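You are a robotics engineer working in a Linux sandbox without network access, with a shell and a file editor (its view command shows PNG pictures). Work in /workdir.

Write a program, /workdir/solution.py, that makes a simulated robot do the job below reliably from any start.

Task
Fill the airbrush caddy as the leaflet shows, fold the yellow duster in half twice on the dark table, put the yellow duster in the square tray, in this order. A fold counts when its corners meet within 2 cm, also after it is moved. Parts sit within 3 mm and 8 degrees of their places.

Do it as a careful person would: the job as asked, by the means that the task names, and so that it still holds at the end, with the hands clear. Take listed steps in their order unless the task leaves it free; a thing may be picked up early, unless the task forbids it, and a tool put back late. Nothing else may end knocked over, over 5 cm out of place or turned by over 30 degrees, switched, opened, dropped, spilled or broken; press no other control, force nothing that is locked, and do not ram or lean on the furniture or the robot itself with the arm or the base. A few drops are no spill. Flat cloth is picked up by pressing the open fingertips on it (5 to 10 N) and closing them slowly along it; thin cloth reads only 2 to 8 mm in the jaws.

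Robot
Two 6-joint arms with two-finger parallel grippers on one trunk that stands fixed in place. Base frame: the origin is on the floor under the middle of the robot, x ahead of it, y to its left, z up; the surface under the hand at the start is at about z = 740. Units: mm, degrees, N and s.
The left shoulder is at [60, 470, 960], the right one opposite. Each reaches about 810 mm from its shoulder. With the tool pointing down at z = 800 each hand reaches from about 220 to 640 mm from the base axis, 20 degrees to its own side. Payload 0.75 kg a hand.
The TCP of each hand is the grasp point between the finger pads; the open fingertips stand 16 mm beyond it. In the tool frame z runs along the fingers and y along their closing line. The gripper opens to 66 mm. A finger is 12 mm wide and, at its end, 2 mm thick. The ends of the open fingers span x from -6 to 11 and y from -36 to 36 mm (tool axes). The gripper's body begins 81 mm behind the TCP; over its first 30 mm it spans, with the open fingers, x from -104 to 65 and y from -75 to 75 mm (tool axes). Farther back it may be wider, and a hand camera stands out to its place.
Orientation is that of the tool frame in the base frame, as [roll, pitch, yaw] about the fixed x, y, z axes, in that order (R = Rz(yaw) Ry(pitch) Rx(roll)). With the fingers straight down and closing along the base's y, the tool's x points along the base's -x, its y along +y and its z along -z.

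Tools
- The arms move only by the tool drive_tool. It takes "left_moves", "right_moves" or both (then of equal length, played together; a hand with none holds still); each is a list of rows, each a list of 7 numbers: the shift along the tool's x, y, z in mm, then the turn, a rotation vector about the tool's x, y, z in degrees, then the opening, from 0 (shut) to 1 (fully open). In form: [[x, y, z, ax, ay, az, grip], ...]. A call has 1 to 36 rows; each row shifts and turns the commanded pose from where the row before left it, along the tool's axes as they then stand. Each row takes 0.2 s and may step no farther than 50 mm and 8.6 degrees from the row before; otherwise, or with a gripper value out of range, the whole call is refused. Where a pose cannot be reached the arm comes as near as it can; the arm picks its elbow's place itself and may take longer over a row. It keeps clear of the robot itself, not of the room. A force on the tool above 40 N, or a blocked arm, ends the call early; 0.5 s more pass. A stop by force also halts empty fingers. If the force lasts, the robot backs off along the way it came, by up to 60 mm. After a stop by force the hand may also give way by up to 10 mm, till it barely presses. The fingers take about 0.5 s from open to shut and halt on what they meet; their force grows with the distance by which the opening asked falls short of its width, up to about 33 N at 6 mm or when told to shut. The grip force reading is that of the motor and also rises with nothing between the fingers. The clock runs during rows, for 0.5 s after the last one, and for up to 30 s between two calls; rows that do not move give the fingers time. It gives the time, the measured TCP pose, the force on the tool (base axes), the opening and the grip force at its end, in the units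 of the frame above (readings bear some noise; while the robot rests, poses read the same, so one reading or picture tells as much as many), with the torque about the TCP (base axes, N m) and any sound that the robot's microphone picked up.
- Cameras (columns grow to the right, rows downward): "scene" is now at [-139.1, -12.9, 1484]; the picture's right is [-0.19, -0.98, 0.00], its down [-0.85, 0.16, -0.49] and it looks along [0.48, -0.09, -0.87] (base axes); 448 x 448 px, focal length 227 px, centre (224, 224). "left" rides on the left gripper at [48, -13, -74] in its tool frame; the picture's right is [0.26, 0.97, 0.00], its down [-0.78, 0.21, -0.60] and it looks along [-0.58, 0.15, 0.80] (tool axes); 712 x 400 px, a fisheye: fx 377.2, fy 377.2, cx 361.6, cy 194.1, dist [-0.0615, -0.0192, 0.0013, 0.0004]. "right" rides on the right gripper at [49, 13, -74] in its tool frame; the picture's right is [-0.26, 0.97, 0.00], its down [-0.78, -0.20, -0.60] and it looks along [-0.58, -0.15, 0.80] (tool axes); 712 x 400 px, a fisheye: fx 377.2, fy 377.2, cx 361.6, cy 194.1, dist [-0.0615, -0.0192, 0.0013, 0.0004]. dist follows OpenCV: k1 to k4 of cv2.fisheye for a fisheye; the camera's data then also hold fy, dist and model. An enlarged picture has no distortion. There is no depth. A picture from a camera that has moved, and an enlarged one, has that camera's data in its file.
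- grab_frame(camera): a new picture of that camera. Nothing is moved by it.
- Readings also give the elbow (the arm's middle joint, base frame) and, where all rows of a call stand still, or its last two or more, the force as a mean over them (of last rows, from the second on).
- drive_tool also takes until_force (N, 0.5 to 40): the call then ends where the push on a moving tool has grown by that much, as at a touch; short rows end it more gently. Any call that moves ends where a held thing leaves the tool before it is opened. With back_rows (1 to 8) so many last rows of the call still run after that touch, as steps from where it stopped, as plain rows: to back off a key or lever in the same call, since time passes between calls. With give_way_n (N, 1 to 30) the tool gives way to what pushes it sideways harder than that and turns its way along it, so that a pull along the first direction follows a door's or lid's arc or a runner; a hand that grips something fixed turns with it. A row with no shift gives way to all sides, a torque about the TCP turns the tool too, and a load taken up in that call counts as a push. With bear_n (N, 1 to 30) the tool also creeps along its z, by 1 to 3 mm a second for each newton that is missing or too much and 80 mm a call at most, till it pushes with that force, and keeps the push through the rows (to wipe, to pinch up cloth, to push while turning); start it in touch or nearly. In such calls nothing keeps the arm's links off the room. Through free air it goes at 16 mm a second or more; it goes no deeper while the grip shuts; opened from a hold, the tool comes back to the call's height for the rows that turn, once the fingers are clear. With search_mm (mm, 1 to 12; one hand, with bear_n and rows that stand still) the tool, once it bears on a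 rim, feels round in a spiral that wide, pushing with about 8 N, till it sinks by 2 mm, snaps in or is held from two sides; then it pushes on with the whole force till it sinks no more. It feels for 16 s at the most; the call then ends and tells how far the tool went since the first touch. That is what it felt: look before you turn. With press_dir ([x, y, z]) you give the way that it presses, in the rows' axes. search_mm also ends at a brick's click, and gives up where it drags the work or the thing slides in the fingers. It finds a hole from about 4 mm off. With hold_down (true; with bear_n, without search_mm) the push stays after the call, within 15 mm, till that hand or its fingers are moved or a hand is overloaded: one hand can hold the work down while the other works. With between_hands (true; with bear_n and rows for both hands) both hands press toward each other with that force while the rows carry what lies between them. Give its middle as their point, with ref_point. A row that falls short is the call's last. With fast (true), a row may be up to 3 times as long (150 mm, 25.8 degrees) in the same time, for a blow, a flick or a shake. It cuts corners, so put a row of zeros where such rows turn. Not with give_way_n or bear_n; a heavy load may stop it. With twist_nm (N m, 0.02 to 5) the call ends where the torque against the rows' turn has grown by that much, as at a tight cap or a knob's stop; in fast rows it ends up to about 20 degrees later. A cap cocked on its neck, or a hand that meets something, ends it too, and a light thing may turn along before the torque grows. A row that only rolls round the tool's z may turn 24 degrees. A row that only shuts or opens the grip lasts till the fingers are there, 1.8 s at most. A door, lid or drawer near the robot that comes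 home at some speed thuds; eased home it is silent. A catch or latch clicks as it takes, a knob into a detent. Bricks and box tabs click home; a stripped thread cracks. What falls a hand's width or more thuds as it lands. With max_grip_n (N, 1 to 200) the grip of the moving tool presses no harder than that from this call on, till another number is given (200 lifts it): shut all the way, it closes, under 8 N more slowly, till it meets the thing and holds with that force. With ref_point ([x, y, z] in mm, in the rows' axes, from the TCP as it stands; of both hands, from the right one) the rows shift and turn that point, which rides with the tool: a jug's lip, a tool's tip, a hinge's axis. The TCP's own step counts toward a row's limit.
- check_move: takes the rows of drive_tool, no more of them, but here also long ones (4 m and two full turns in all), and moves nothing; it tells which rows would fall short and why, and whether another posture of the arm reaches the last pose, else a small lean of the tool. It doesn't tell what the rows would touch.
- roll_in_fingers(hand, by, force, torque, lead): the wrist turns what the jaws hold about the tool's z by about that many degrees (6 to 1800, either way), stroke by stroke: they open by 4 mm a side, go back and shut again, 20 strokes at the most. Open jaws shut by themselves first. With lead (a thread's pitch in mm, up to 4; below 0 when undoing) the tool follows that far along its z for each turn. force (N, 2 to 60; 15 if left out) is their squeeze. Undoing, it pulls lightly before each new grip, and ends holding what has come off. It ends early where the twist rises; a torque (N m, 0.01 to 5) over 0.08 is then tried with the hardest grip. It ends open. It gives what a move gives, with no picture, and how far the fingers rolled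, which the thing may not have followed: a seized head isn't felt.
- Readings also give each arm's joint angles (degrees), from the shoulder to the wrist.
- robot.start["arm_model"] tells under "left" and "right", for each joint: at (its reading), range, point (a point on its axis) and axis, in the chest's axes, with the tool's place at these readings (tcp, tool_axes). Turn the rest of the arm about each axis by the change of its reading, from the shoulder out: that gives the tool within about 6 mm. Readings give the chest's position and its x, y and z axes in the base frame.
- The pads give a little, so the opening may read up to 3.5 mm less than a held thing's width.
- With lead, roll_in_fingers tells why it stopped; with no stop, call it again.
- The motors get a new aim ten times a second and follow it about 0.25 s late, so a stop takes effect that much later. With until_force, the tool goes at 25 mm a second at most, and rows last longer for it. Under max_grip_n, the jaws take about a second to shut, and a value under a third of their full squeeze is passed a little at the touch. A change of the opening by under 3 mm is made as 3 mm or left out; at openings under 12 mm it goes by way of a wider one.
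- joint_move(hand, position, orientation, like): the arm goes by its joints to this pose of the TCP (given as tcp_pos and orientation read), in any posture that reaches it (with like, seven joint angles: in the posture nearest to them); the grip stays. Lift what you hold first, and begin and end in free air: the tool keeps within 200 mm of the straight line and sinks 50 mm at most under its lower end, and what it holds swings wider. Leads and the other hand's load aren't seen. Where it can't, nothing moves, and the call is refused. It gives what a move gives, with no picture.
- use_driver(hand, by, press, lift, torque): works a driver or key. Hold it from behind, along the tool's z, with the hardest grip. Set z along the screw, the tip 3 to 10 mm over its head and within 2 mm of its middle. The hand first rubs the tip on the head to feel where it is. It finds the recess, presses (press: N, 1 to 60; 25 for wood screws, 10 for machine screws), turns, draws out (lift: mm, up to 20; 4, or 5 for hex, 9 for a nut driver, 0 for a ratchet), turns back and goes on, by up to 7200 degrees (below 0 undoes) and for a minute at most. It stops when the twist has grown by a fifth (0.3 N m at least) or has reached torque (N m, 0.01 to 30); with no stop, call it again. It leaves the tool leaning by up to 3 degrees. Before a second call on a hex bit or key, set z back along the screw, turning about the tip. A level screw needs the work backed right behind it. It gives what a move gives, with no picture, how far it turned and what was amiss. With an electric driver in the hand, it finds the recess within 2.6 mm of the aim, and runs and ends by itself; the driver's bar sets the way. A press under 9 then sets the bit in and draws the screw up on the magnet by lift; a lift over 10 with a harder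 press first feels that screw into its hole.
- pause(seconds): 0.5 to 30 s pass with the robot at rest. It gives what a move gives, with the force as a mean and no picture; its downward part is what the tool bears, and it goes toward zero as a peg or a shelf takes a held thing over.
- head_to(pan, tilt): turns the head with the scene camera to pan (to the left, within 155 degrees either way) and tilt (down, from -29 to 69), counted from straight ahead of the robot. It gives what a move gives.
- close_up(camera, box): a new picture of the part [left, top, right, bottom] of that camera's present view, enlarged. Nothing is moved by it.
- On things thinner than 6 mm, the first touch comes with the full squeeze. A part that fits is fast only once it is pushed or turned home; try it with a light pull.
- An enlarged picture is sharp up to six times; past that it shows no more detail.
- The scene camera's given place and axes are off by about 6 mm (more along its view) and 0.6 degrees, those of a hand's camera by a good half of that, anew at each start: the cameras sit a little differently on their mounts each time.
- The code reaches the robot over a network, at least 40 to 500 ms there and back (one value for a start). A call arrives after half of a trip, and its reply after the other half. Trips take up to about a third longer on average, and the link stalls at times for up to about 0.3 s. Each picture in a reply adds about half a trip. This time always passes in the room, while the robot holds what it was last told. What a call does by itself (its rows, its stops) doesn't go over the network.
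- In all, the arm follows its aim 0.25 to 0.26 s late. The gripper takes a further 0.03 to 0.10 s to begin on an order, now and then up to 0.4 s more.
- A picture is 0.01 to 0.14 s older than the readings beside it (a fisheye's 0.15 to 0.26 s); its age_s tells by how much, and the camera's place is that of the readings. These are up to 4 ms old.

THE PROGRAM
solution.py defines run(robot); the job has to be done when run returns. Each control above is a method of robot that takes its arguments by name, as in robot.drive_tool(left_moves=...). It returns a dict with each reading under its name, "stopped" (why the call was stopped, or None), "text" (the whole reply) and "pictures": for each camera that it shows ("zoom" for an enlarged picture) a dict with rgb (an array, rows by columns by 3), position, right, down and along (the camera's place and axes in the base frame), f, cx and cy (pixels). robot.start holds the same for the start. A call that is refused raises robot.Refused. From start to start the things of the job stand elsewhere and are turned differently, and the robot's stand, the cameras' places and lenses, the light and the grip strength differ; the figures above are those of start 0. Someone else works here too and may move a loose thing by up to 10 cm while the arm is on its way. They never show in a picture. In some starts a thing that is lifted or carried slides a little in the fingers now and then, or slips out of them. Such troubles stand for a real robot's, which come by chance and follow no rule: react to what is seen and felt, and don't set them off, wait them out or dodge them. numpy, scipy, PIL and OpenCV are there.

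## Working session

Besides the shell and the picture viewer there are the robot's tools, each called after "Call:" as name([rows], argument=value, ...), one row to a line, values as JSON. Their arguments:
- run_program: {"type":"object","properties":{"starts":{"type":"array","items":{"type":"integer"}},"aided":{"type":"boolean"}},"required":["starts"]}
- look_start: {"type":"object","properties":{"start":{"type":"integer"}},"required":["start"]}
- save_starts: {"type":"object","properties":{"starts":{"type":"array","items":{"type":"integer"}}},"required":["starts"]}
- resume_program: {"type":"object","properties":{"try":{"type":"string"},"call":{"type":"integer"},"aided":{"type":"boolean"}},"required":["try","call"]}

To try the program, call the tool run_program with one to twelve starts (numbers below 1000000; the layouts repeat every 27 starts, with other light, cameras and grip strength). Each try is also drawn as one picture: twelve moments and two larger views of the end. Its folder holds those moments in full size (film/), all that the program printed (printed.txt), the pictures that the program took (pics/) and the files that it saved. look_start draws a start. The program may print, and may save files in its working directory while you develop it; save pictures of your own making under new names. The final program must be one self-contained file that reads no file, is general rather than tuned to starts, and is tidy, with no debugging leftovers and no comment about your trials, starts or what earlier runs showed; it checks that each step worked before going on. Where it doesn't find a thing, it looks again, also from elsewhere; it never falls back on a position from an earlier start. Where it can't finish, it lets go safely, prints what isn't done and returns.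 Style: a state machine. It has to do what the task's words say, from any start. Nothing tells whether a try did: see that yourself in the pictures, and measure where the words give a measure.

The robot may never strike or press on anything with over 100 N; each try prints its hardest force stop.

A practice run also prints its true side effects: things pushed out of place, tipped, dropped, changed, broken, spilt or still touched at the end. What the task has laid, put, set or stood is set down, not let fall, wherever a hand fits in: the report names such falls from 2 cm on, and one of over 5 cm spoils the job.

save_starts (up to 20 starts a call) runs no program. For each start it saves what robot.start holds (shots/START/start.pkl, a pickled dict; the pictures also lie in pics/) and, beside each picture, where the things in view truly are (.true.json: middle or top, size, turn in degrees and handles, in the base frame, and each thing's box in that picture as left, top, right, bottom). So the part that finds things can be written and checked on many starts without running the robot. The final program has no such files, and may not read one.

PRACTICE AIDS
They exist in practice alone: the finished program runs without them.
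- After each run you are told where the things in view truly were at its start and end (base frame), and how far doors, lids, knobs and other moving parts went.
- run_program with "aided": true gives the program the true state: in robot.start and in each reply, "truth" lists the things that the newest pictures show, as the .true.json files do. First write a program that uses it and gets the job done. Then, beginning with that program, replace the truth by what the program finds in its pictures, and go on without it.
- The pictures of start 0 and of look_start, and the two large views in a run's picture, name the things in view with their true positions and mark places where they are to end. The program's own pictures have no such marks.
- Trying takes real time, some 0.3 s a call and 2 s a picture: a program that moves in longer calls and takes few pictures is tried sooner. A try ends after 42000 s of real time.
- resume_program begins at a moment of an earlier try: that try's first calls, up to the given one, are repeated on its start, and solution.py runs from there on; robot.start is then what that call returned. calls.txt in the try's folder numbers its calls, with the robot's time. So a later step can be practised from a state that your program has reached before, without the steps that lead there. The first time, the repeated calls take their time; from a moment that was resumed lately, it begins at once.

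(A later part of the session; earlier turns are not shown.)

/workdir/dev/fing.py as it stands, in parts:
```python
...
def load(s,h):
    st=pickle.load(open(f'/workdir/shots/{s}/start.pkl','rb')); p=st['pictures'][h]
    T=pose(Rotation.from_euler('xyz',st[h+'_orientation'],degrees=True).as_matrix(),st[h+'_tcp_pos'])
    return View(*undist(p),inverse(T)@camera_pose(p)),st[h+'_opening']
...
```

```bash
cd /workdir; cat dev/drv/util.py dev/drv/c6.py dev/hooks.py dev/fake.py dev/dry6.py dev/lib.py dev/build.py dev/old_cloth_corner_over.py
```

```text
def dump(rgb, tag):
    _state['n'] += 1; os.makedirs('ov', exist_ok=True); name = f"{_state['calls']:03d}_{_state['n']:03d}"
    im = rgb[:, :, ::-1].copy(); cv2.putText(im, name + ' ' + tag, (5, 22), 0, .6, (0, 255, 0), 2); cv2.imwrite(f'ov/{name}_c_{tag.replace(" ", "_")}.jpg', im)
def tell(r, tag):
    d = truth_things(r).get('yellow duster')
    if d:
        c = np.array(d['own_corners'])
        note('TRUTH', tag, str(c.astype(int).tolist()), d.get('lies_open'), d.get('top_z'), 'pairs', norm(c[0] - c[3]), norm(c[1] - c[2]), 'all', norm(c[:, None] - c).max())
def handsnap(arm, tag, points=None):
    v = arm.look(frame_at(carry(arm.T, (0, 0, 16)), 55) if points is None else points); dump(v.rgb, tag); return v
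def cloth_look(job, tag):
    view = job.look_over(job.world.duster.middle - 100 * Y); tell(_last[0], tag)
    pickle.dump(dict(rgb=view.rgb, f=view.f, centre=view.centre, T=view.T, balance=view.balance), open(f'{tag}.pkl', 'wb'))
    job.world.duster = d = Cloth(view); note('cloth', d.corners[:, :2].ravel(), d.area, d.whole)
    dump(job.head.glance(frame_at(d.middle, 140)).rgb, tag); return view
_last = [None]; _job = [None]; _call2 = Link.call
def _keep(self, c, **k):
    _last[0] = r = _call2(self, c, **k); return r
Link.call = _keep
def snap(job, tag, half=160):
    dump(job.head.glance(frame_at((job.world.tray.middle if 'tray' in _state else job.world.duster.middle) + 40 * Z - 20 * X, half)).rgb, tag); tell(_last[0], tag)
def wall(tag): note('WALL', tag, time.strftime('%H:%M:%S'))
def clear_duster(robot):
    wall('start'); job = Job(robot); job.survey(); d = job.world.duster
    hull = cv2.convexHull(np.float32(d.outline[:, :2]))
    on = [n for n, p in job.world.parts.items() if cv2.pointPolygonTest(hull, tuple(map(float, p.middle[:2])), True) > -38]
    note('ON', str(on))
    Job.waiting = property(lambda self: [n for n in self.PARTS if n in on and n not in self.placed and self.failures[n] < 4])
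    job.run(job.fill); cloth_look(job, 'cleared')
    job.alone(job.arms[0]); calibrate_over_duster(job.world, job.arms[0], 2); job.alone(job.arms[1])
    return job

def quiet(f):
    import traceback
    try: f()
    except Exception as e: note('CRASH', traceback.format_exc()[-700:])
Job.finish = lambda self: None

def true_corners(job):
    return np.array(truth_things(_last[0])['yellow duster']['own_corners'], float) + job.offset
def body_map(job, g):
    arm = job.arms[0]
    for n in range(14):
        y, z = g.choice([-60, 0, 100, 200]), g.choice([748, 748, 870, 1000]); yaw, tilt = g.choice([0, 90, 180, 270]), g.choice([0, 15, 30, 45])
        T = tips_at(turn(-Y * tilt) @ turn(-X * 20) @ pointing(yaw), np.array([400., y, z])); A = arm.aim; tw = twist_between(A, T)
        rows = [[*(tw[:3] @ A[:3, :3]), *(tw[3:] @ A[:3, :3]), 1]] + [[*(-X * 8 @ T[:3, :3]), 0, 0, 0, 1]] * 28
        try: text = job.link.robot.check_move(left_moves=rows)['text']
        except Exception as e: text = str(e)
        with open('body.pkl', 'ab') as f: pickle.dump((T, y, z, yaw, tilt, text), f)
def grab(job, t, ahead, groups, near, tag):
    left, right = job.arms; c = true_corners(job); P.update(t); s = int(np.sign(ahead[0]))
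    pinch = Pinch(job.world, {left: s, right: -s}, ahead); pinch.leans = -s * np.array([1, -1]) * t['lean']
    out = np.array([pinch.across * s, -pinch.across * s])
    edges = np.array([ahead * (c[k] @ ahead).max() + o * ((c[k] @ o).min() - i) for k, o, i in zip(groups, out, t['inset'])])
    pinch.approach(edges, near); pinch.scoop(); closed = pinch.points
    try: pinch.lift(22)
    except Trouble: pass
    for arm in job.arms: dump(arm.look(frame_at(tips(arm), 24)).rgb, f"{tag} {t['opening']} t{t['tilt']} s{t['share']}")
    snap(job, 'held')
    return pinch, dict(t, tag=tag, groups=groups, ahead=ahead, out=out, edges=edges, before=c, closed=closed, at=pinch.points, T=[a.T for a in job.arms], jaws=[a.opening for a in job.arms],
                       held=true_corners(job), attitudes=pinch.attitudes)
def regrab(job, g, t, *a):
    for k in range(6):
        try: return grab(job, t, *a)
        except Trouble as e:
            note('RETRY', str(e), str(t))
            for arm in job.arms:
                if tips(arm)[2] < TABLE_Z + 20: quiet(lambda: arm.move(shifted(arm.T, Z * 25), 30, .3))
            t['tilt'] = max(t['tilt'] // 2, 0) if k < 3 else 0; t['last_tilt'] = min(t['last_tilt'], t['tilt']); t['share'] = min(t['share'], 1)
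            if k > 1: t['lean'] = np.array([32, 32])
    raise Trouble('no grab')
def drop(job, pinch, r, ends):
    try: pinch.go(ends, tilt=r['rtilt'], pace=.3)
    except Trouble as e: note('DROP', str(e))
    r.update(let=pinch.points, let_attitudes=pinch.attitudes, let_ahead=pinch.ahead); quiet(pinch.let_go); snap(job, 'let go'); r['after'] = true_corners(job)
    with open('et.pkl', 'ab') as f: pickle.dump(r, f)
def trial(g, most):
    tilt = int(min(g.choice([0, 6, 12, 12, 20, 30]), most))
    return dict(opening=int(g.choice([24, 32, 44, 56])), tilt=tilt, last_tilt=int(g.choice([tilt, tilt, min(tilt, 4)])), share=float(g.choice([1, 1, 1.4, .5, 0 if tilt < 7 else 1])), force=float(g.choice([1, 2, 3.5])),
                snap=int(g.choice([0, 13])), lean=g.choice([8, 20, 36], 2), inset=g.choice([12, 20], 2), gap=5, rtilt=int(g.choice([-25, 0, 20])), stroke=int(g.choice([0, 12, 20])), release=int(g.choice([12, 20])))
def run(robot):
    g = np.random.default_rng(int(os.getcwd().split('start')[-1]))
    def sequence():
        job = clear_duster(robot); world = job.world; _job[0] = job; wall('cloth')
        world.tray = find_tray(cloth_look(job, 'flat')); save_job(job, 'flat'); quiet(lambda: body_map(job, g))
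        job.offset = (world.duster.corners.mean(0) - np.mean(truth_things(_last[0])['yellow duster']['own_corners'], 0)) * (1, 1, 0)
        c0 = true_corners(job); ahead = unit((c0[2] + c0[3] - c0[0] - c0[1]) * (1, 1, 0)); centre = c0.mean(0); most = 12 if centre[0] < 450 else 30
        for n in range(9):
            t = trial(g, most) if n < 6 else dict(trial(g, 8), opening=[44, 36, 50][n - 6], tilt=8, last_tilt=8, share=1, force=2, inset=np.array([18, 18]), lean=np.array([28, 12]))
            pinch, r = regrab(job, g, t, ahead, [[2], [3]], n > 0, 'one')
            if n >= 6 and min(r['jaws']) > .4 and min(r['held'][2:, 2]) > 748: break
            t['rtilt'] = r['rtilt'] = min(t['rtilt'], most - 8)
            ends = c0[[2, 3]] - r['out'] * t['inset'][:, None] - ahead * 12; ends[:, 2] = TABLE_Z + 6
            drop(job, pinch, r, ends)
        wall('tested'); pinch.reverse(); top = pinch.points; top[:, 0] = max(centre[0] - 170, 302); top[:, 2] = TABLE_Z + 120
        pinch.go(top); snap(job, 'risen'); c = true_corners(job)
        ends = c[[1, 0]] - r['out'] * 18 - pinch.ahead * 12; ends[:, 2] = TABLE_Z + 6; r.update(tag='fold', rtilt=int(g.choice([0, 20])), risen=c); P.update(stroke=15)
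        pinch.go(ends - pinch.ahead * 60 + Z * 42, tilt=r['rtilt']); drop(job, pinch, r, ends); tell(_last[0], 'half'); wall('half'); c0 = true_corners(job)
        for n in range(5):
            t = trial(g, 30 if centre[0] < 500 else 12); t['lean'] = np.array([36, g.choice([8, 20, 36])])
            pinch, r = regrab(job, g, t, -ahead, [[1, 2], [0, 3]], True, 'two')
            ends = c0[[1, 0]] - r['out'] * t['inset'][:, None] + ahead * 12; ends[:, 2] = TABLE_Z + 6
            drop(job, pinch, r, ends)
        wall('end')
    quiet(sequence)


# ======================================================== dev hooks
import pickle, time, os
np.set_printoptions(linewidth=200, suppress=True, precision=2)
_LOG = []
_state = {'n': 0, 'calls': 0, 'pics': 0, 't': 0}
def note(*a):
    with open('notes.txt', 'a') as f:
        print(f"[{_state['calls']} {_state['t']:.0f}s]", *[np.round(x, 2) if isinstance(x, (np.ndarray, float, list)) else x for x in a], file=f)
def _overlay(view, thing, T, others, tag):
    im = (255 * (view.rgb[:, :, ::-1] / 255) ** .75).astype('u1').copy()
    for TT, col in ((thing.T, (255, 255, 0)), (T, (255, 0, 255))):
        p, _ = view.outline(thing.at(TT), others)
        for u, v in view.project(carry(TT, p))[::1 if TT is T else 3] - .5: cv2.circle(im, (int(u * 16), int(v * 16)), 18, col, -1, cv2.LINE_AA, 4)
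    _state['n'] += 1; os.makedirs('ov', exist_ok=True); name = f"{_state['calls']:03d}_{_state['n']:03d}"
    cv2.putText(im, name + ' ' + tag, (5, 22), 0, .7, (0, 255, 0), 2); cv2.imwrite(f'ov/{name}.jpg', im)
_search = search
def search(thing, view, doubt, others=()):
    f = _search(thing, view, doubt, others)
    note('  search', thing.name, twist_between(thing.T, f.T), round(f.found, 2), f.count)
    _overlay(view, thing, f.T, others, f'{thing.name} {f.found:.2f}')
    return f
_call = Link.call
def _logged(self, control, **k):
    r = _call(self, control, **k); _state['calls'] += 1; _state['t'] = r.get('time_s', _state['t'])
    if r.get('stopped'): note('STOPPED', r['stopped'])
    if control == 'drive_tool': [note('TEXT', l[:200]) for l in r['text'].split('\n') if any(w in l for w in ('reach', 'heard', 'sound'))]
    with open('calls.pkl', 'ab') as f: pickle.dump((control, k, dict(r)), f)
    return r
Link.call = _logged
def truth_things(reply):
    t = reply.get('truth') or []
    return {x['name']: x for x in (t['things'] if isinstance(t, dict) else t)}

_find = Finder.find
def _find_logged(self, names):
    t0 = time.process_time(); found = _find(self, names); v = self.view
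    _state['n'] += 1; name = f"{_state['calls']:03d}_{_state['n']:03d}"; os.makedirs('ov', exist_ok=True)
    pickle.dump(dict(rgb=v.rgb, f=v.f, centre=v.centre, T=v.T, balance=v.balance, hand=v.hand and (v.hand.shape.half * 2 - 1, v.hand.T), caddy=self.world.caddy.T,
                     parts={n: p.T for n, p in self.world.parts.items()}, names=names), open(f'ov/{name}.pkl', 'wb'))
    im = (255 * (v.rgb[:, :, ::-1] / 255) ** .75).astype('u1').copy()
    for t in found.values():
        for u, w in v.project(carry(t.T, v.outline(t)[0])) - .5: cv2.circle(im, (int(u * 16), int(w * 16)), 14, (255, 0, 255), -1, cv2.LINE_AA, 4)
        rival = max([m for m, o in self.all if o.name == t.name and (norm(o.middle - t.middle) > 8 or angle(o.T[:3, 2], t.T[:3, 2]) > 30)] + [0])
        if len(names) < 3 or not t.plain or t.merit < .9 or rival > t.merit - .1:
            note('  found', t.name, t.middle, t.T[:3, 2], round(t.merit, 2), np.array(t.why), 'rival', round(rival, 2))
    cv2.putText(im, name + ' find', (5, 22), 0, .7, (0, 255, 0), 2); cv2.imwrite(f'ov/{name}.jpg', im)
    note('FIND', len(found), 'of', len(names), str([n for n in names if n not in found]), round(time.process_time() - t0), 's')
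    return found
Finder.find = _find_logged
def _freeze(o):
    for k in ('AIRBRUSH', 'CADDY', 'BOARD', 'TRAY'):
        if o is globals()[k]: return ('@', k)
    for k in KIT:
        if o is KIT[k][0]: return ('@kit', k)
    if isinstance(o, (Link, Planner)): return ('@' + type(o).__name__,)
    if globals().get(type(o).__name__) is type(o) and hasattr(o, '__dict__') and not isinstance(o, dict): return ('@obj', type(o).__name__, _freeze(o.__dict__))
    if type(o) is dict: return {k: _freeze(v) for k, v in o.items()}
    if type(o) is list: return [_freeze(v) for v in o]
    return o
def _thaw(o, link):
    if type(o) is tuple and o and isinstance(o[0], str) and o[0][0] == '@':
        if o[0] == '@': return globals()[o[1]]
        if o[0] == '@kit': return KIT[o[1]][0]
        if o[0] == '@Link': return link
        if o[0] == '@Planner': return None
        x = object.__new__(globals()[o[1]]); x.__dict__.update(_thaw(o[2], link)); return x
    if type(o) is dict: return {k: _thaw(v, link) for k, v in o.items()}
    if type(o) is list: return [_thaw(v, link) for v in o]
    return o
def save_job(job, tag):
    os.makedirs('jobs', exist_ok=True); pickle.dump((_freeze(job), dict(_state)), open(f"jobs/{_state['calls']}.pkl", 'wb')); note('STATE', tag)
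def load_job(robot, path):
    frozen, state = pickle.load(open(path, 'rb')); link = Link(robot); job = _thaw(frozen, link); _state.update(state)
    job.world.__dict__.pop('floors', 0); job.world.set_caddy(job.world.caddy.T); job.planner = Planner(job.world, job.arms); return job
import pickle,json,sys,os,time
os.environ.setdefault('OPENBLAS_NUM_THREADS','1')
os.makedirs('/tmp/fake',exist_ok=True); os.chdir('/tmp/fake'); open('notes.txt','w')
G={}; exec(compile(open('/workdir/solution.py').read(),'/workdir/solution.py','exec'),G); globals().update(G)
class Fake:
    class Refused(Exception): pass
    def __init__(s,run):
        n=int(run.split('start')[1])%27; s.tiles=pickle.load(open(f'/workdir/dev/cache/{run}.pkl','rb'))[0]; s.k=-1
        s.start=pickle.load(open(f'/workdir/shots/{n}/start.pkl','rb')); s.r={k:v for k,v in s.start.items() if k!='pictures'}; s.aim={}; s.t=0; s.width=10; s.pics=0
        s.truth=[t for c in('scene','left','right') for t in json.load(open(f'/workdir/shots/{n}/pics/000_{c}.true.json'))['things']]
    def put(s,h,T):
        c=Chain(1 if h=='left' else -1); s.aim[h]=T; q=c.joints(T); assert abs(c.forward(q)-T).max()<8,('reach',q)
        old=np.delete(s.r[h+'_joint angles'],2); w=np.array([.3,.7,.5,.25,.15,.35]); b=np.array([0,1.2,.5,0,0,0])
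        s.r[h+'_joint angles']=np.insert(np.clip(old,q+b-w,q+b+w),2,0)
    def rep(s,**k): return dict(s.r,stopped=None,text='',time_s=s.t,truth=s.truth,**k)
    def joint_move(s,hand,position,orientation,like=None): s.t+=2; s.put(hand,pose(Rotation.from_euler('xyz',orientation,degrees=True).as_matrix(),position)); return s.rep()
    def head_to(s,**k): return s.rep()
    def grab_frame(s,camera): return s.rep(pictures=s.start['pictures'])
    def close_up(s,camera,box):
        if camera=='scene': s.k+=1; return s.rep(pictures={'zoom':s.tiles[s.k%6]})
        s.pics+=1; s.t+=.5; return s.rep(pictures={'zoom':dict(s.start['pictures'][camera],rgb=np.zeros((712,712,3),'u1'),cx=356,cy=356)})
    def drive_tool(s,**k):
        for h in('left','right'):
            rows=k.get(h+'_moves',[]); assert len(rows)<=36
            for r in rows:
                assert norm(r[:3])<=50 and norm(r[3:6])<=8.6
                s.put(h,s.aim[h]@pose(turn(r[3:6]),r[:3])); s.r[h+'_opening']=r[6]*66 or s.width
        s.t+=.2*max(len(k.get(h+'_moves',[])) for h in('left','right'))+.8
        return s.rep()
real=G['_search']
G['search']=lambda thing,view,doubt,others=():Fit(thing.T,np.eye(6)*50,1.,100)
em=View.edge_match
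View.edge_match=lambda s,t,o=():em(s,t,o) if s.hand is None else 1
def ex(world,arm,name): hover(world,arm,world.parts[name].middle,130+world.parts[name].shape.reach); p=world.parts[name]; p.plain=True; p.T=pose(turn(Z*bearing(p.T[:3,0])),(*p.T[:2,3],756.3)) if name=='airbrush' and ex.n else p.T; ex.n+=name=='airbrush'
G['examine']=ex
G['pickle']=type('P',(),{'dump':lambda *a:0}); G['board_tones']=lambda v,w,f=board_tones:f(v,w) if v.hand is None else None; G['balance']=lambda v,r:setattr(v,'balance',r)
init=Handler.__init__
def hi(s,w,m): init(s,w,m); s.arm.link.robot.width=m.width
Handler.__init__=hi
if __name__=='__main__':
    for n in sys.argv[1:]:
        ex.n=0; note('=====',n); f=Fake(n); t=time.time(); G['run'](f); print(n,'sim',round(f.t),'pics',f.pics,'cpu',round(time.time()-t))
from fake import *
def fake_cloth(c,sx,sy):
    d=object.__new__(Cloth); k=np.array([(-1,-1,0),(1,-1,0),(1,1,0),(-1,1,0)])*(sx/2,sy/2,0)@turn(Z*-1.3).T+(*c,741); d.corners=k; d.middle=k.mean(0); d.area=sx*sy; d.whole=True
    d.outline=np.vstack([np.linspace(k[i],k[(i+1)%4],200) for i in range(4)]); d.heading=-1.3; return d
S={}
def snap_(job,tag,*a):
    if tag=='risen': S['c'][:2,0]=tips(job.arms[0])[0]+165; S['fold']=1
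    if tag=='let go' and S.get('fold'): S['c'][2:]=S['c'][[1,0]]
    if tag=='held': S['c'][2:,2]=760
G['snap']=snap_; G['handsnap']=G['dump']=G['tell']=G['save_job']=lambda *a,**k:None
G['true_corners']=lambda job:S['c'].copy(); G['truth_things']=lambda r:{'yellow duster':{'own_corners':S['c']}}
G['cloth_look']=lambda j,t:None; G['find_tray']=lambda v:S['tray']; G['quiet']=lambda f:f(); Fake.check_move=lambda s,**k:{'text':''}
for n,c in [(39,(422,-24)),(66,(422,-24)),(36,(472,-24)),(63,(472,-24)),(53,(534,-97)),(80,(534,-97))]:
    os.makedirs(f'/tmp/fake/start{n}',exist_ok=True); os.chdir(f'/tmp/fake/start{n}'); open('notes.txt','w'); t0=time.time(); S.clear()
    f=Fake('005_start6'); f.width=2; job=Job(f); job.world=w=World(pose(None,(c[0]+130,c[1]+314,750))); S['tray']=Thing('tray',TRAY,pose(None,(c[0],c[1]-271,740)))
    for a in job.arms: park(None,a)
    w.duster=fake_cloth(c,263,260); S['c']=np.roll(w.duster.corners,-1,0); G['clear_duster']=lambda r:job
    try: G['run'](f); print(n,'ok',round(f.t),round(time.time()-t0))
    except Trouble as t:
        import traceback; print(n,t,round(f.t),[x.name+str(x.lineno) for x in traceback.extract_tb(t.__traceback__)], P)
import glob,os,sys,pickle,json
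os.environ.setdefault('OPENBLAS_NUM_THREADS','1')
exec(compile(''.join(open(f).read() for f in sorted(glob.glob('/workdir/src/*.py'))),'/workdir/dev/_all.py','exec'))
np.set_printoptions(linewidth=200,suppress=True,precision=2)
def draw(view,things,others=(),k=1,box=None):
    im=cv2.resize((255*(view.rgb[:,:,::-1]/255)**.75).astype('u1'),None,fx=k,fy=k,interpolation=cv2.INTER_CUBIC)
    for t in things:
        p,tg=view.outline(t,[o for o in list(things)+list(others) if o is not t])
        for u,v in view.project(carry(t.T,p))*k-.5: cv2.circle(im,(int(u*16),int(v*16)),14,(255,0,255),-1,cv2.LINE_AA,4)
    if box is not None:
        b=(np.array(box)*k).astype(int); im=im[max(b[1],0):b[3],max(b[0],0):b[2]]
    return im
def sheet(ims,cols,size,path='/workdir/dev/a.png'):
    ims=[cv2.resize(i,size,interpolation=cv2.INTER_AREA) for i in ims]; ims+=[ims[0]*0]*(-len(ims)%cols)
    cv2.imwrite(path,np.vstack([np.hstack(ims[i:i+cols]) for i in range(0,len(ims),cols)]))
def truth(s):
    th={}
    for c in ['scene','left','right']:
        for t in json.load(open(f'/workdir/shots/{s%27}/pics/000_{c}.true.json'))['things']: th[t['name']]=t
    return th
import glob,sys,re
src=''.join(open(f).read() for f in sorted(glob.glob('/workdir/src/*.py')))
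if len(sys.argv)>1:
    src+=open('/workdir/dev/hooks.py').read()+''.join(open(f'/workdir/dev/drv/{a}.py').read() for a in sys.argv[1:])
else:
    src=''.join(l for l in src.splitlines(True) if not l.rstrip().endswith('# dev'))
compile(src,'solution.py','exec'); open('/workdir/solution.py','w').write(src); print(len(src.splitlines()),'lines')


# ------------------------------------------------------ handling the duster

TIP = np.array([3.5, 0, Fingers.TIP])       # the middle of the fingertips
P = dict(opening=34, bite=20, side=10, force=7, rise=125, beyond=0, back=-10, stroke=20, rows=8, scoop=0, low=6, two_bite=26, two_beyond=0)  # dev


def tips_at(rotation, point):
    return pose(rotation, point - rotation @ TIP)


def best_attitude(world, arm, point, options, opening):
    """Of rotations with their costs, the cheapest in which the arm has its fingertips at a point, with room."""
    poses = np.array([tips_at(rotation, point) for rotation, _ in options])
    gap = world.clearance(shifted(poses, Z * 6), hand_cloud(arm, opening), off_walls=5)
    cost = (np.array([cost for _, cost in options]) + posture_cost(arm, poses)
            + np.where(gap > 2.5, np.maximum(8 - gap, 0) ** 2 / 8, np.inf))
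    if not np.isfinite(cost.min()):
        raise Trouble(f'the {arm.name} hand does not reach the duster')
    return poses[cost.argmin(), :3, :3]


class Pinch:
    """One or two hands that hold an edge of the duster. `ahead` points from that edge across the duster."""

    def __init__(self, world, ahead):
        self.world, self.ahead, self.upright = world, ahead, {}

    @property
    def arms(self):
        return list(self.upright)

    def tips(self, arm):
        return carry(arm.T, TIP)

    def approach(self, arm, edge, bite, cameras):
        """Bring the open fingers over the edge: one over the cloth, one beside it."""
        point = (edge + self.ahead * (bite - P['opening'] / 2)) * (1, 1, 0) + Z * TABLE_Z
        options = [(turn(self.ahead * lean) @ pointing(bearing(-camera)), (lean / 12) ** 2)
                   for camera in cameras for lean in range(-40, 41, 4)]
        rotation = best_attitude(self.world, arm, point, options, P['opening'])
        self.upright[arm] = pointing(bearing(-rotation[:, 0]))
        point = point + Z * 5 * abs(rotation[2, 0])
        travel(self.world, arm, tips_at(rotation, point + Z * 22), P['opening'])
        arm.move(tips_at(rotation, point + Z * 6), pace=0.3)
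        arm.settle(tips_at(rotation, point + Z * 5), TIP, 1.2, 2)
        note('approach', arm.name, point, self.tips(arm), arm.T[:3, :3].ravel(), arm.q)  # dev

    def close(self):
        """Press the fingertips down, close them slowly and ease off."""
        drive({arm: arm.pushing(-Z * P['force'], shifted(arm.T, Z * (TABLE_Z - 1 - self.tips(arm)[2]))) for arm in self.arms},
              free=False, max_grip_n=200)
        note('press', *[np.r_[self.tips(arm), arm.read('wrist_force')] for arm in self.arms])  # dev
        widths = np.r_[np.linspace(P['opening'], 0, P['rows'] + 1)[1:], 0, 0]
        drive({arm: [arm.q] * len(widths) for arm in self.arms}, widths, False, True, tremble=0.06)
        note('closed', *[np.r_[self.tips(arm), arm.read('wrist_force'), arm.opening, arm.read('grasp_force')] for arm in self.arms])  # dev
        self.shift(0, 12, opening=0, pace=0.1)
        [handsnap(arm, 'eased') for arm in self.arms]; tell(_last[0], 'eased')  # dev
        if min(arm.opening for arm in self.arms) < 0.6:
            raise Trouble('the pinch is empty')

    def go(self, points, rotations=None, pace=0.3, opening=None):
        """Take each hand's fingertips straight to a point."""
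        goals = {arm: tips_at(arm.T[:3, :3] if rotations is None else rotations[arm], points[arm]) for arm in self.arms}
        count = max(row_count(arm.T, goal, pace) for arm, goal in goals.items())
        tip = pose(position=TIP)
        drive({arm: arm.route(straight(arm.T @ tip, goal @ tip, count=count) @ inverse(tip)) for arm, goal in goals.items()},
              opening, False)
        note('go', *[np.r_[self.tips(arm) - points[arm], arm.opening] for arm in self.arms])  # dev

    def shift(self, ahead, up, **options):
        self.go({arm: self.tips(arm) + self.ahead * ahead + Z * up for arm in self.arms}, **options)

    def attitudes(self, points, wish):
        """How each hand is to stand at a point; it would like to lean `wish` degrees ahead."""
        across = np.cross(self.ahead, Z)
        return {arm: best_attitude(self.world, arm, points[arm], [
            (turn(across * forward) @ turn(self.ahead * lean) @ upright, (lean / 25) ** 2 + ((forward - wish) / 20) ** 2)
            for lean in range(-45, 46, 5) for forward in range(-40, 51, 5)], 20) for arm, upright in self.upright.items()}

    def let_go(self, stroke):
        drive({arm: [arm.q] * 3 for arm in self.arms}, np.array([8, 14, 20]), False)
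        self.shift(stroke, 25, pace=0.15)
        self.shift(0, 50)


def fold_away(job):
    """Fold the duster's near edge onto its far edge with both hands."""
    world, cloth, (left, right) = job.world, job.world.duster, job.arms
    near_right, far_right, far_left, near_left = cloth.corners
    ahead = unit(far_right + far_left - near_right - near_left)
    inward = {left: np.cross(ahead, Z), right: np.cross(Z, ahead)}
    near, far = {left: near_left, right: near_right}, {left: far_left, right: far_right}
    pinch, inset = Pinch(world, ahead), {}
    for arm in job.arms:
        side = cloth.edge_near(near[arm] + ahead * P['bite'], -inward[arm])
        inset[arm] = max((side - near[arm]) @ inward[arm], 0) + P['side']
        pinch.approach(arm, cloth.edge_near(near[arm] + inward[arm] * inset[arm], -ahead), P['bite'], [inward[arm]])
    pinch.close()
    snap(job, 'pinched')  # dev
    pinch.go({arm: near[arm] + inward[arm] * (inset[arm] + 1) + Z * P['rise'] for arm in job.arms})
    snap(job, 'risen')  # dev
    far = {arm: far[arm] - ahead * (P['rise'] - 15) for arm in job.arms}
    rotations = pinch.attitudes({arm: far[arm] + inward[arm] * inset[arm] for arm in job.arms}, P['back'])
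    pinch.go({arm: far[arm] + inward[arm] * (inset[arm] + 1) - ahead * 60 + Z * 65 for arm in job.arms}, rotations)
    for arm in job.arms:
        view = arm.look(np.vstack([frame_at(far[arm], 50), pinch.tips(arm)]))
        dump(view.rgb, 'corner')  # dev
        try: seen = cloth_corner(view, far[arm], ahead - inward[arm])  # dev
        except Trouble as t: note(t); seen = far[arm]  # dev
        note('corner', seen, seen - far[arm])  # dev
        far[arm] = seen
    snap(job, 'over')  # dev
    goals = {arm: far[arm] + inward[arm] * (inset[arm] + 1) + ahead * P['beyond'] + Z * P['low'] for arm in job.arms}
    pinch.go(goals, pinch.attitudes(goals, P['back']), pace=0.2)
    snap(job, 'laid'); [handsnap(arm, 'laid') for arm in job.arms]  # dev
    pinch.let_go(P['stroke'])


def fold_across(job):
    """Fold the right end of the halved duster onto its left end."""
    world, cloth, arm = job.world, job.world.duster, job.arms[1]
    near_right, far_right, far_left, near_left = cloth.corners
    ahead = unit(far_left + near_left - near_right - far_right)
    along = np.cross(ahead, Z)
    edge = cloth.edge_near((near_right + far_right) / 2, -ahead)
    bulge = ((near_right + far_right) / 2 - edge) @ ahead
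    pinch = Pinch(world, ahead)
    pinch.approach(arm, edge, P['two_bite'], [along, -along])
    pinch.close()
    snap(job, 'pinched')  # dev
    pinch.go({arm: edge + Z * P['rise']})
    snap(job, 'risen')  # dev
    expected = [corner - ahead * (P['rise'] - 15) for corner in (near_left, far_left)]
    goals = {arm: np.mean(expected, 0)}
    pinch.go({arm: goals[arm] - ahead * 70 + Z * 75}, pinch.attitudes(goals, P['back']))
    view = job.head.glance(np.vstack([frame_at(corner, 60) for corner in expected]))
    dump(view.rgb, 'corners'); snap(job, 'over')  # dev
    try:  # dev
        seen = [cloth_corner(view, corner, ahead + side * along) for corner, side in zip(expected, (-1, 1))]
    except Trouble as t: note(t); seen = expected  # dev
    note('corners', np.array(seen).ravel(), (np.array(seen) - expected).ravel(), bulge)  # dev
    goals = {arm: np.mean(seen, 0) + ahead * (bulge + P['two_beyond']) + Z * (P['low'] + 3)}
    pinch.go(goals, pinch.attitudes(goals, P['back']), pace=0.2)
    snap(job, 'laid'); handsnap(arm, 'laid')  # dev
    pinch.let_go(P['stroke'])


def stow(job):
    """Take the folded duster by its open edges and lay it in the tray."""
    world, cloth, arm, tray = job.world, job.world.duster, job.arms[1], job.world.tray
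    near_right, far_right, far_left, near_left = cloth.corners
    ahead = unit(near_right + far_right - far_left - near_left)
    along = np.cross(ahead, Z)
    edge = cloth.edge_near((near_left + far_left) / 2, -ahead)
    length = (cloth.outline @ ahead).max() - edge @ ahead
    pinch = Pinch(world, ahead)
    pinch.approach(arm, edge, P['two_bite'], [along, -along])
    pinch.close()
    snap(job, 'pinched')  # dev
    pinch.go({arm: edge + ahead * 40 + Z * (length + Tray.RIM + 10)})
    snap(job, 'risen')  # dev
    squared = turn(Z * ((bearing(tray.T[:3, 0]) - bearing(ahead) + 45) % 90 - 45))
    pinch.ahead, pinch.upright[arm] = squared @ ahead, squared @ pinch.upright[arm]
    floor = carry(tray.T, Z * Tray.FLOOR)
    goals = {arm: floor - pinch.ahead * (length / 2 - 8) + Z * 8}
    rotations = pinch.attitudes(goals, 10)
    pinch.go({arm: floor + pinch.ahead * 15 + Z * (length + Tray.RIM + 6)}, rotations)
    snap(job, 'over tray')  # dev
    pinch.go({arm: floor + Z * length * 0.65})
    snap(job, 'touching')  # dev
    pinch.go(goals, pace=0.2)
    snap(job, 'laid'); handsnap(arm, 'laid')  # dev
    pinch.let_go(0)
```

```bash
cd /workdir; sed -n 268,320p src/35_scene.py; sed -n 1,24p src/50_plan.py; sed -n 1,135p src/30_vision.py
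```

```text
class Cloth:
    """The duster's outline and corners as a view shows them, taken to lie at one height."""

    def __init__(self, view, height=TABLE_Z + 1):
        rim, self.area = yellow_outline(view, (150, -800), (850, 700), height)
        if self.area < 6000:
            raise Trouble('the duster is not seen')
        self.whole = view.covers(view.project(rim), 6).all()
        self.middle = rim.mean(0)
        self.outline = rim + unit(rim - self.middle) * 0.5
        self.heading = (cv2.minAreaRect(np.float32(rim[:, :2]))[2] + 45) % 90 - 45
        # Near right, far right, far left, near left.
        self.corners = np.array([self.outline[np.argmax(self.outline @ towards(self.heading + diagonal))]
                                 for diagonal in (-135, -45, 45, 135)])

    def edge_near(self, point, outward):
        """Where a line through a point leaves the duster."""
        offsets = self.outline - point
        along = offsets @ outward
        return point + outward * along[norm(offsets - np.outer(along, outward)) < 5].max(initial=-99)

    def landmark(self):
        smooth = sum(np.roll(self.outline, k, 0) for k in range(-2, 3))[::4] / 5
        return Thing('duster', Flat(smooth - self.middle), pose(position=self.middle), spread([1.5, 1.5, 1], 0.3))


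def find_tray(view):
    """The tray, as a light square on dark ground."""
    low, step, half = np.array([150, -800]), 4.0, 42
    flat, covered = view.from_above(low, (850, 700), TABLE_Z + 12, step)
    image = tones(flat) - view.balance
    light = np.clip(image[..., 0] - 2 * abs(image[..., 2] - 0.12) + 0.25, 0, 0.4) / 0.4
    cells = np.dstack(np.meshgrid(*[np.arange(-half, half + 1) * step] * 2, [0], indexing='ij'))
    best = (-1, None)
    for heading in range(-45, 45, 5):
        out = abs(cells @ turn(Z * heading)).max(-1)
        inside, border = np.float32(out < 92), np.float32((out > 108) & (out < 120))
        score = (cv2.filter2D(np.float32(light * covered), -1, inside / inside.sum())
                 - cv2.filter2D(np.float32(np.where(covered, light, 0.7)), -1, border / border.sum()))
        cell = np.unravel_index(score.argmax(), score.shape)
        if score[cell] > best[0]:
            best = (score[cell], pose(turn(Z * heading), (*(low + np.array(cell) * step), TABLE_Z)))
    note('tray match', best[0], best[1][:3, 3])  # dev
    if best[0] < 0.5:
        raise Trouble('the tray is not seen')
    tray = Thing('tray', TRAY, best[1])
    found = search(tray, view, spread([4, 4, 0.3], [0.1, 0.1, 2]))
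    return tray.at(found.T) if found.found > 0.5 else tray


# ---------------------------------------------------------------- planning

class World:
    """What is known of the table and the things on it."""

    def __init__(self, caddy):
        self.parts, self.duster, self.tray = {}, None, None
        self.set_caddy(caddy)

    def set_caddy(self, caddy):
        self.caddy = Thing('caddy', CADDY, caddy, spread(0.15, 0.08))
        self.board = Thing('board', BOARD, caddy @ BOARD_FROM_CADDY)
        self.table = Thing('table', Block((-2000, -2000, 0), (2000, 2000, TABLE_Z)), np.eye(4))
        # The hands stay off the wall behind the caddy, the leaflet stand beside it and the robot's own base.
        self.walls = [Thing('wall', Block((175, -2000, -10), (900, 2000, 900)), caddy),
                      Thing('leaflet', Block((14, -560, -10), (200, -155, 225)), caddy),
                      Thing('robot', Block((-500, -2000, 0), (160, 2000, 840)), np.eye(4))]

    @property
    def floors(self):
        """What things may stand on."""
        return [self.table, self.board, self.caddy] + ([self.tray] if self.tray else [])


# ------------------------------------------------------------------ vision

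def camera_pose(picture):
    axes = np.array([picture['right'], picture['down'], picture['along']]).T
    return pose(Rotation.from_matrix(axes).as_matrix(), picture['position'])


def tones(rgb):
    """Lightness and two colour differences, all on a log scale."""
    r, g, b = cv2.split(np.log(rgb.astype(np.float32) + 20))
    return cv2.merge([(r + g + b) / 3, r - g, g - b])


# Tones of the materials against those of the board: their means and their spreads.
TONES = {
    'board': ((-0.03, 0, 0), (0.13, 0.025, 0.03)),
    'table': ((-0.4, 0.07, 0.06), (0.12, 0.022, 0.025)),
    'duster': ((-0.12, 0.24, 0.9), (0.08, 0.03, 0.06)),
    'wood': ((-0.22, 0.3, 0.43), (0.13, 0.03, 0.045)),
    'red': ((-0.7, 0.88, 0.22), (0.3, 0.17, 0.17)),
    'orange': ((-0.6, 0.6, 0.78), (0.25, 0.08, 0.3)),
    'yellow': ((-0.42, 0.25, 1.12), (0.24, 0.06, 0.3)),
    'brass': ((-0.72, 0.25, 0.72), (0.26, 0.08, 0.2)),
    'green': ((-0.7, -0.42, 0.52), (0.28, 0.14, 0.17)),
    'blue': ((-0.6, -0.18, -0.37), (0.28, 0.13, 0.13)),
    'purple': ((-0.55, 0.39, -0.42), (0.26, 0.08, 0.16)),
    'teal': ((-0.22, -0.03, 0.12), (0.2, 0.07, 0.12)),
    'white': ((0.05, 0.1, 0.12), (0.24, 0.04, 0.07)),
    'steel': ((-0.12, 0.12, 0.14), (0.18, 0.035, 0.05)),
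    'black': ((-1.0, 0.12, 0.16), (0.22, 0.08, 0.17)),
    'bore': ((-1.5, 0.45, 0.6), (0.35, 0.15, 0.3)),
}
BACKDROPS = ('board', 'table', 'duster', 'wood')


def density(image, material):
    mean, deviation = np.float32(TONES[material])
    return (1 + (((image - mean) / deviation) ** 2).sum(-1) / 10) ** -6.5 / deviation.prod()


class Colours(dict):
    """For each material, how likely each pixel of a picture shows it."""

    def __init__(self, image):
        super().__init__()
        self.image, self.backdrop = image, sum(density(image, name) for name in BACKDROPS) + 8

    @property
    def yellowness(self):
        """1 on yellow cloth in any light, 0 on wood and on grey."""
        return np.clip((self.image[..., 2] - 0.35) / 0.4, 0, 1) * (abs(self.image[..., 1] - 0.22) < 0.17)

    def __missing__(self, material):
        if material in ('chrome', 'mirror'):
            self[material] = 30 / (self.backdrop + 22)
        elif material.endswith(' label'):
            self[material] = np.maximum(self[material.split()[0]], self['white'])
        else:
            own = density(self.image, material)
            self[material] = own / (self.backdrop + own * (material not in BACKDROPS))
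        return self[material]


def sample(image, uv):
    grid = (uv.reshape(-1, uv.shape[-2] if uv.ndim > 1 else 1, 2) - 0.5).astype(np.float32)
    values = cv2.remap(image, grid, None, cv2.INTER_LINEAR, borderMode=cv2.BORDER_REPLICATE)
    return values.reshape(uv.shape[:-1] + image.shape[2:])


class View:
    """An undistorted picture with the pose of its camera."""
    DIRECTIONS = 8
    EDGE_WEIGHTS = np.float32([1, 1.3, 1.3])

    def __init__(self, rgb, f, centre, T, hand=None):
        self.rgb, self.f, self.centre, self.T, self.hand = rgb, f, np.array(centre, float), T, hand
        self.size = np.array(rgb.shape[1::-1])
        self.sharp = tones(cv2.GaussianBlur(rgb.astype(np.float32), (0, 0), 0.8)) * self.EDGE_WEIGHTS
        self.balance = np.zeros(3, np.float32)

    @property
    def eye(self):
        return self.T[:3, 3]

    def project(self, points):
        local = carry(inverse(self.T), points)
        return local[..., :2] / np.maximum(local[..., 2:], 1) * self.f + self.centre

    def ray(self, uv):
        flat = (np.asarray(uv) - self.centre) / self.f
        return np.concatenate([flat, np.ones(flat.shape[:-1] + (1,))], -1) @ self.T[:3, :3].T

    def on_plane(self, uv, height):
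        ray = self.ray(uv)
        return self.eye + ray * (height - self.eye[2]) / np.minimum(ray[..., 2:], -1e-6)

    def scale(self, point):
        """Pixels per mm at a point."""
        return self.f / max((point - self.eye) @ self.T[:3, 2], 20)

    def covers(self, uv, margin=3):
        return ((uv > margin) & (uv < self.size - margin)).all(-1)

    def from_above(self, low, high, height, step):
        """The picture laid flat: rows run along x, columns along y."""
        x, y = np.meshgrid(np.arange(low[0], high[0], step), np.arange(low[1], high[1], step), indexing='ij')
        uv = self.project(np.dstack([x, y, np.full(x.shape, height)]))
        return sample(self.rgb, uv), self.covers(uv)

    def visible(self, points, things):
        """Which points are in the picture and not behind one of the things."""
        clear = self.covers(self.project(points))
        ray, far = unit(self.eye - points), norm(self.eye - points)
        for thing in list(things) + ([self.hand] if self.hand else []):
            slack = 0.5 if thing is self.hand else -0.12
            nearest = ((thing.middle - points) * ray).sum(1)
            miss = norm(points + ray * nearest[:, None] - thing.middle)
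            half = np.sqrt(np.maximum(thing.shape.reach ** 2 - miss ** 2, 0))
            first, last = np.maximum(nearest - half, 0.7), np.minimum(nearest + half, far - 8)
            check = np.flatnonzero(clear & (last > first) & (half > 0))
            if len(check):
                steps = first[check, None] + (last - first)[check, None] * np.linspace(0, 1, 40) ** 1.5
                way = points[check, None] + steps[..., None] * ray[check, None]
                clear[check] = thing.distance(way).min(1) > slack
        return clear

    def outline(self, thing, others=(), step=None):
        """Visible edge points of a thing and their tangents, in its own frame."""
        step = step or max(1.5, 4 / self.scale(thing.middle))
        points, tangents = thing.shape.edges(carry(inverse(thing.T), self.eye), step)
        seen = self.visible(carry(thing.T, points), [thing, *others])
        return points[seen], tangents[seen]
```

View /workdir/start0/pics/000_scene.png

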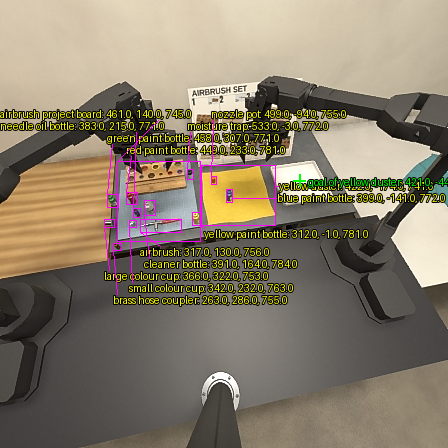

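```bash
cd /workdir; python - <<'E'
import json
for t in json.load(open('shots/12/pics/000_scene.true.json'))['things']:
    if 'duster' in t['name'] or 'tray' in t['name'] or 'table' in t['name']: print(t)
E
grep -n "class Fingers" -A48 src/20_shapes.py; grep -n "def hand_points" -A22 src/20_shapes.py; ls runs/018_start12 runs/018_start39 2>/dev/null | head -30
```

```text
{'name': 'yellow duster', 'centre': [422.0, -24.0, 741.0], 'corners': [[296.0, 107.0, 741.0], [292.0, -153.0, 741.0], [555.0, -160.0, 741.0], [559.0, 100.0, 741.0]], 'top_z': 742.0, 'own_corners': [[555.0, -160.0, 741.0], [559.0, 100.0, 741.0], [296.0, 107.0, 741.0], [292.0, -153.0, 741.0]], 'lies_open': 1.0, 'box': [201, 201, 255, 242]}
{'name': 'dark table', 'top': [500.0, 0.0, 740.0], 'size': [928.0, 488.0], 'yaw': -90.0}
{'name': 'square tray', 'top': [421.0, -295.0, 744.0], 'size': [194.0, 194.0], 'yaw': 90.0}
227:class Fingers:
228-    """Both fingers at one opening, in the tool frame."""
229-    TIP = 16.0
230-    DEPTHS = np.array([0, 58, 64, 76, 85, 97.0])
231-    BACK = np.array([-1, -21.5, -27, -31, -22, -22.0])
232-    FRONT = np.array([8.5, 20.7, 29, 32, 22, 22.0])
233-    middle, reach = -Z * 33, 85
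234-
235-    def __init__(self, opening):
236-        self.half = opening / 2 + 0.5
237-
238-    def section(self, depth):
239-        """Spans in x and in |y| at a depth behind the fingertips."""
240-        return (np.interp(depth, self.DEPTHS, self.BACK), np.interp(depth, self.DEPTHS, self.FRONT),
241-                self.half + 0.09 * depth, self.half + np.minimum(2.9 + 0.41 * depth, 27))
242-
243-    def distance(self, points):
244-        x, y, depth = points[..., 0], abs(points[..., 1]), self.TIP - points[..., 2]
245-        back, front, inner, outer = self.section(np.clip(depth, 0, None))
246-        return np.max([back - x, x - front, inner - y, y - outer, -depth], 0)
247-
248-    def points(self):
249-        out = []
250-        for depth in (0, 5, 10, 16, 23, 30, 38, 46, 55, 64, 76, 88):
251-            back, front, inner, outer = self.section(depth)
252-            for x in np.linspace(back, front, 2 + depth // 20):
253-                out += [(x, side * y, self.TIP - depth) for side in (1, -1) for y in (inner, outer)]
254-        return np.array(out)
255-
256-
257-class Fingertips:
258-    """The outline of the fingers' ends as the hand camera sees it."""
259-    middle, reach = Z * Fingers.TIP, 0
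260-
261-    def __init__(self, opening):
262-        self.fingers = Fingers(opening)
263-
264-    def edges(self, eye, step):
265-        (back, front, inner, outer), far = self.fingers.section(0), self.fingers.section(32)
266-        tip = Fingers.TIP
267-        return joined([line_points(np.multiply(a, (1, side, 1)), np.multiply(b, (1, side, 1)), 1) for side in (1, -1)
268-                       for a, b in (((back, inner, tip), (far[0], far[2], tip - 32)),
269-                                    ((front, outer, tip), (far[1], far[3], tip - 32)),
270-                                    ((back + 0.5, inner, tip), (front - 0.5, inner, tip)))])
271-
272-
273-def hand_points(side):
274-    """Points on the rail, the hand camera, the mount opposite it and the wrist."""
275-    rail = [(x, y, -81) for x in (-22, -7, 7, 22) for y in np.linspace(-76, 76, 11)]
273:def hand_points(side):
274-    """Points on the rail, the hand camera, the mount opposite it and the wrist."""
275-    rail = [(x, y, -81) for x in (-22, -7, 7, 22) for y in np.linspace(-76, 76, 11)]
276-    plate = [(x, y, -107) for x in (-36, 36) for y in np.linspace(-76, 76, 11)]
277-    camera = [(x, y - 15 * side, z) for x, z in ((42, -83), (48, -74), (57, -70), (63, -78), (68, -87))
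278-              for y in (-10, 0, 10)]
279-    mount = [(x, y, z) for x, z in ((-37, -86), (-60, -112), (-74, -106), (-87, -100), (-100, -94), (-114, -118))
280-             for y in (-21, -7, 7, 21)]
281-    wrist = [(x, y, z) for x in (-30, 30) for y in (-30, 0, 30) for z in (-135, -170, -205)]
282-    return np.array(rail + plate + camera + mount + wrist, float)
283-
284-
285-class Thing:
286-    """A shape at a pose, with the covariance of that pose."""
287-
288-    def __init__(self, name, shape, T, doubt=spread(1.5, 2)):
289-        self.name, self.shape, self.T, self.doubt = name, shape, T, doubt
290-        self.plain = True       # whether it is beyond doubt which way up it is
291-
292-    def at(self, T):
293-        return Thing(self.name, self.shape, T, self.doubt)
294-
295-    @property
runs/018_start39:
body.pkl
calls.pkl
calls.txt
cleared.pkl
et.pkl
film
film.png
flat.pkl
jobs
notes.txt
ov
pics
printed.txt
solution.py
```

```bash
cd /workdir; sed -n 88,146p dev/old_cloth_drape.py; cat dev/cs.py dev/ov.py; ls runs/018_start39/ov | grep _c_ | head -70 | tr '\n' ' '
```

```text
        """Press the fingertips down and close them slowly. To plough, the finger ahead goes the whole way."""
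        self.press()
        widths = np.r_[np.linspace(self.opening, 0, int(self.opening / 3.3) + 1)[1:], 0, 0]
        if mode in ('fast', 'limited'):
            widths = np.zeros(1)
        slide = np.outer((np.maximum(widths, 4) - self.opening) / 2 * plough, self.ahead)
        routes = {arm: self.pressing(arm, shifted(np.tile(T, (len(widths), 1, 1)), slide)) if plough else [arm.q] * len(widths)
                  for arm, T in self.down.items()}
        if drive(routes, widths, False, True, tremble=0.3 * (mode == 'moving'), **({'max_grip_n': 7} if mode == 'limited' else {})):
            self.press()
            drive({arm: [arm.q] for arm in self.arms}, 0, False, True)
        if mode == 'limited':
            drive({arm: [arm.q] for arm in self.arms}, 0, False, True, max_grip_n=200)
        note('closed', *[np.r_[tips(arm), arm.read('wrist_force'), arm.opening, arm.read('grasp_force')] for arm in self.arms])  # dev

    def undo(self, extra=4):
        """Spread the cloth again: the fingertips open while they press."""
        self.press()
        widths = np.linspace(12, self.opening + extra, 5)
        drive({arm: [arm.q] * len(widths) for arm in self.arms}, widths, False, True)
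        self.through([shifted(np.array([arm.T for arm in self.arms]), Z * 22)], 0.3)

    def lift(self, height, pace=0.15):
        self.through([shifted(np.array([arm.T for arm in self.arms]), Z * height)], pace, 0)
        if min(arm.opening for arm in self.arms) < 0.6:
            raise Trouble('the pinch is empty')

    def through(self, stances, pace=0.4, opening=None):
        """Take the hands through stances, without a halt between them."""
        tip = pose(position=TIP)
        ways = np.array([[arm.T for arm in self.arms], *stances]).swapaxes(0, 1) @ tip
        twists = np.array([list(map(twist_between, way, way[1:])) for way in ways])
        marks = np.r_[0, np.cumsum(np.maximum(norm(twists[..., :3]) / 45, norm(twists[..., 3:]) / 8).max(0) + 0.01)]
        shares = np.interp(eased(int(2 + 1.5 * marks[-1] / pace)) * marks[-1], marks, np.arange(len(marks)))
        legs = np.minimum(shares.astype(int), len(stances) - 1)
        drive({arm: arm.route(np.array([twisted(way[leg], twist[leg] * (share - leg)) for leg, share in zip(legs, shares)]) @ inverse(tip))
               for arm, way, twist in zip(self.arms, ways, twists)}, opening, False)
        note('through', np.array(self.attitudes).ravel(), *[np.r_[tips(arm) - way[-1, :3, 3], arm.opening] for arm, way in zip(self.arms, ways)])  # dev

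    def way_to(self, start, end, turned=0, tilt=0):
        """Stances from one set of points to another, whose line and the fingers turn by an angle on the way."""
        count = int(max(norm(end - start).max() / 45, abs(turned) / 12)) + 1
        stances, spokes = [], start - start.mean(0)
        rest = end - start.mean(0) - spokes @ turn(Z * turned).T
        for share in np.arange(1, count + 1) / count:
            self.ahead = turn(Z * turned / count) @ self.ahead
            stances.append(self.stance(start.mean(0) + spokes @ turn(Z * turned * share).T + rest * share, tilt))
        return stances

    def go(self, *waypoints, turned=0, tilt=0, pace=0.4):
        """Take the fingertips through sets of points; on the last leg they turn by an angle."""
        stops = [self.points, *waypoints]
        self.through([stance for start, end in zip(stops, waypoints)
                      for stance in self.way_to(start, end, turned * (end is waypoints[-1]), tilt)], pace)

    def let_go(self, stroke):
        drive({arm: [arm.q] * 2 for arm in self.arms}, np.array([12, 22]), False)
        now = np.array([arm.T for arm in self.arms])
        self.through([shifted(now, self.ahead * stroke + Z * up) for up in (16, 60)], 0.3)
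import sys,glob,re,numpy as np
tags=sys.argv[2].split(',')
for d in sorted(glob.glob(f'/workdir/runs/{sys.argv[1]}_start*'),key=lambda s:int(s.split('start')[1])):
    L=open(d+'/notes.txt').read().split('\n'); print('==',d.split('start')[1],L[0][9:] if ' P ' in L[0] else '')
    for l in L:
        m=re.search(r'TRUTH (.*?) (\[\[.*\]\]).*pairs (\S+) (\S+) all (\S+)',l)
        if m and m[1] in tags:
            c=np.array(eval(m[2])); print('  ',m[1].ljust(8),c[0,:2],*[f"({x},{y}{','+str(z) if abs(z)>7 else ''})" for x,y,z in c[1:]-c[0]],f"{float(m[3]):.0f} {float(m[4]):.0f} ALL {float(m[5]):.0f}")
        elif 'STOPPED' in l and 'held' not in l or 'Trouble' in l or 'Error' in l: print('  ',l[:110])
import sys,glob,cv2,numpy as np
# usage: ov.py size run:pattern ...
size=int(sys.argv[1]); ims=[]
for a in sys.argv[2:]:
    r,pats=a.split(':')
    for p in pats.split(','):
        for f in sorted(glob.glob(f'/workdir/runs/{r}/ov/{p}*.jpg')): ims.append(cv2.resize(cv2.imread(f),(size,size),interpolation=cv2.INTER_AREA))
cols=min(len(ims),2000//size); ims+=[ims[0]*0]*(-len(ims)%cols)
cv2.imwrite('/workdir/dev/a.png',np.vstack([np.hstack(ims[i:i+cols]) for i in range(0,len(ims),cols)]))
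066_020_c_cleared.jpg 091_029_c_flat.jpg 099_031_c_one_24_t6_s1.0.jpg 100_032_c_one_24_t6_s1.0.jpg 101_033_c_held.jpg 105_034_c_let_go.jpg 117_035_c_one_44_t0_s0.0.jpg 118_036_c_one_44_t0_s0.0.jpg 119_037_c_held.jpg 123_038_c_let_go.jpg 139_039_c_one_44_t6_s1.jpg 140_040_c_one_44_t6_s1.jpg 141_041_c_held.jpg 145_042_c_let_go.jpg 157_043_c_one_44_t0_s1.0.jpg 158_044_c_one_44_t0_s1.0.jpg 159_045_c_held.jpg 163_046_c_let_go.jpg 189_047_c_one_44_t3_s1.0.jpg 190_048_c_one_44_t3_s1.0.jpg 191_049_c_held.jpg 195_050_c_let_go.jpg 206_051_c_one_56_t6_s0.5.jpg 207_052_c_one_56_t6_s0.5.jpg 208_053_c_held.jpg 212_054_c_let_go.jpg 220_055_c_one_44_t8_s1.jpg 221_056_c_one_44_t8_s1.jpg 222_057_c_held.jpg 226_058_c_let_go.jpg 249_059_c_one_36_t4_s1.jpg 250_060_c_one_36_t4_s1.jpg 251_061_c_held.jpg 255_062_c_let_go.jpg 266_063_c_one_50_t8_s1.jpg 267_064_c_one_50_t8_s1.jpg 268_065_c_held.jpg 272_066_c_let_go.jpg 274_067_c_risen.jpg 279_068_c_let_go.jpg 
```

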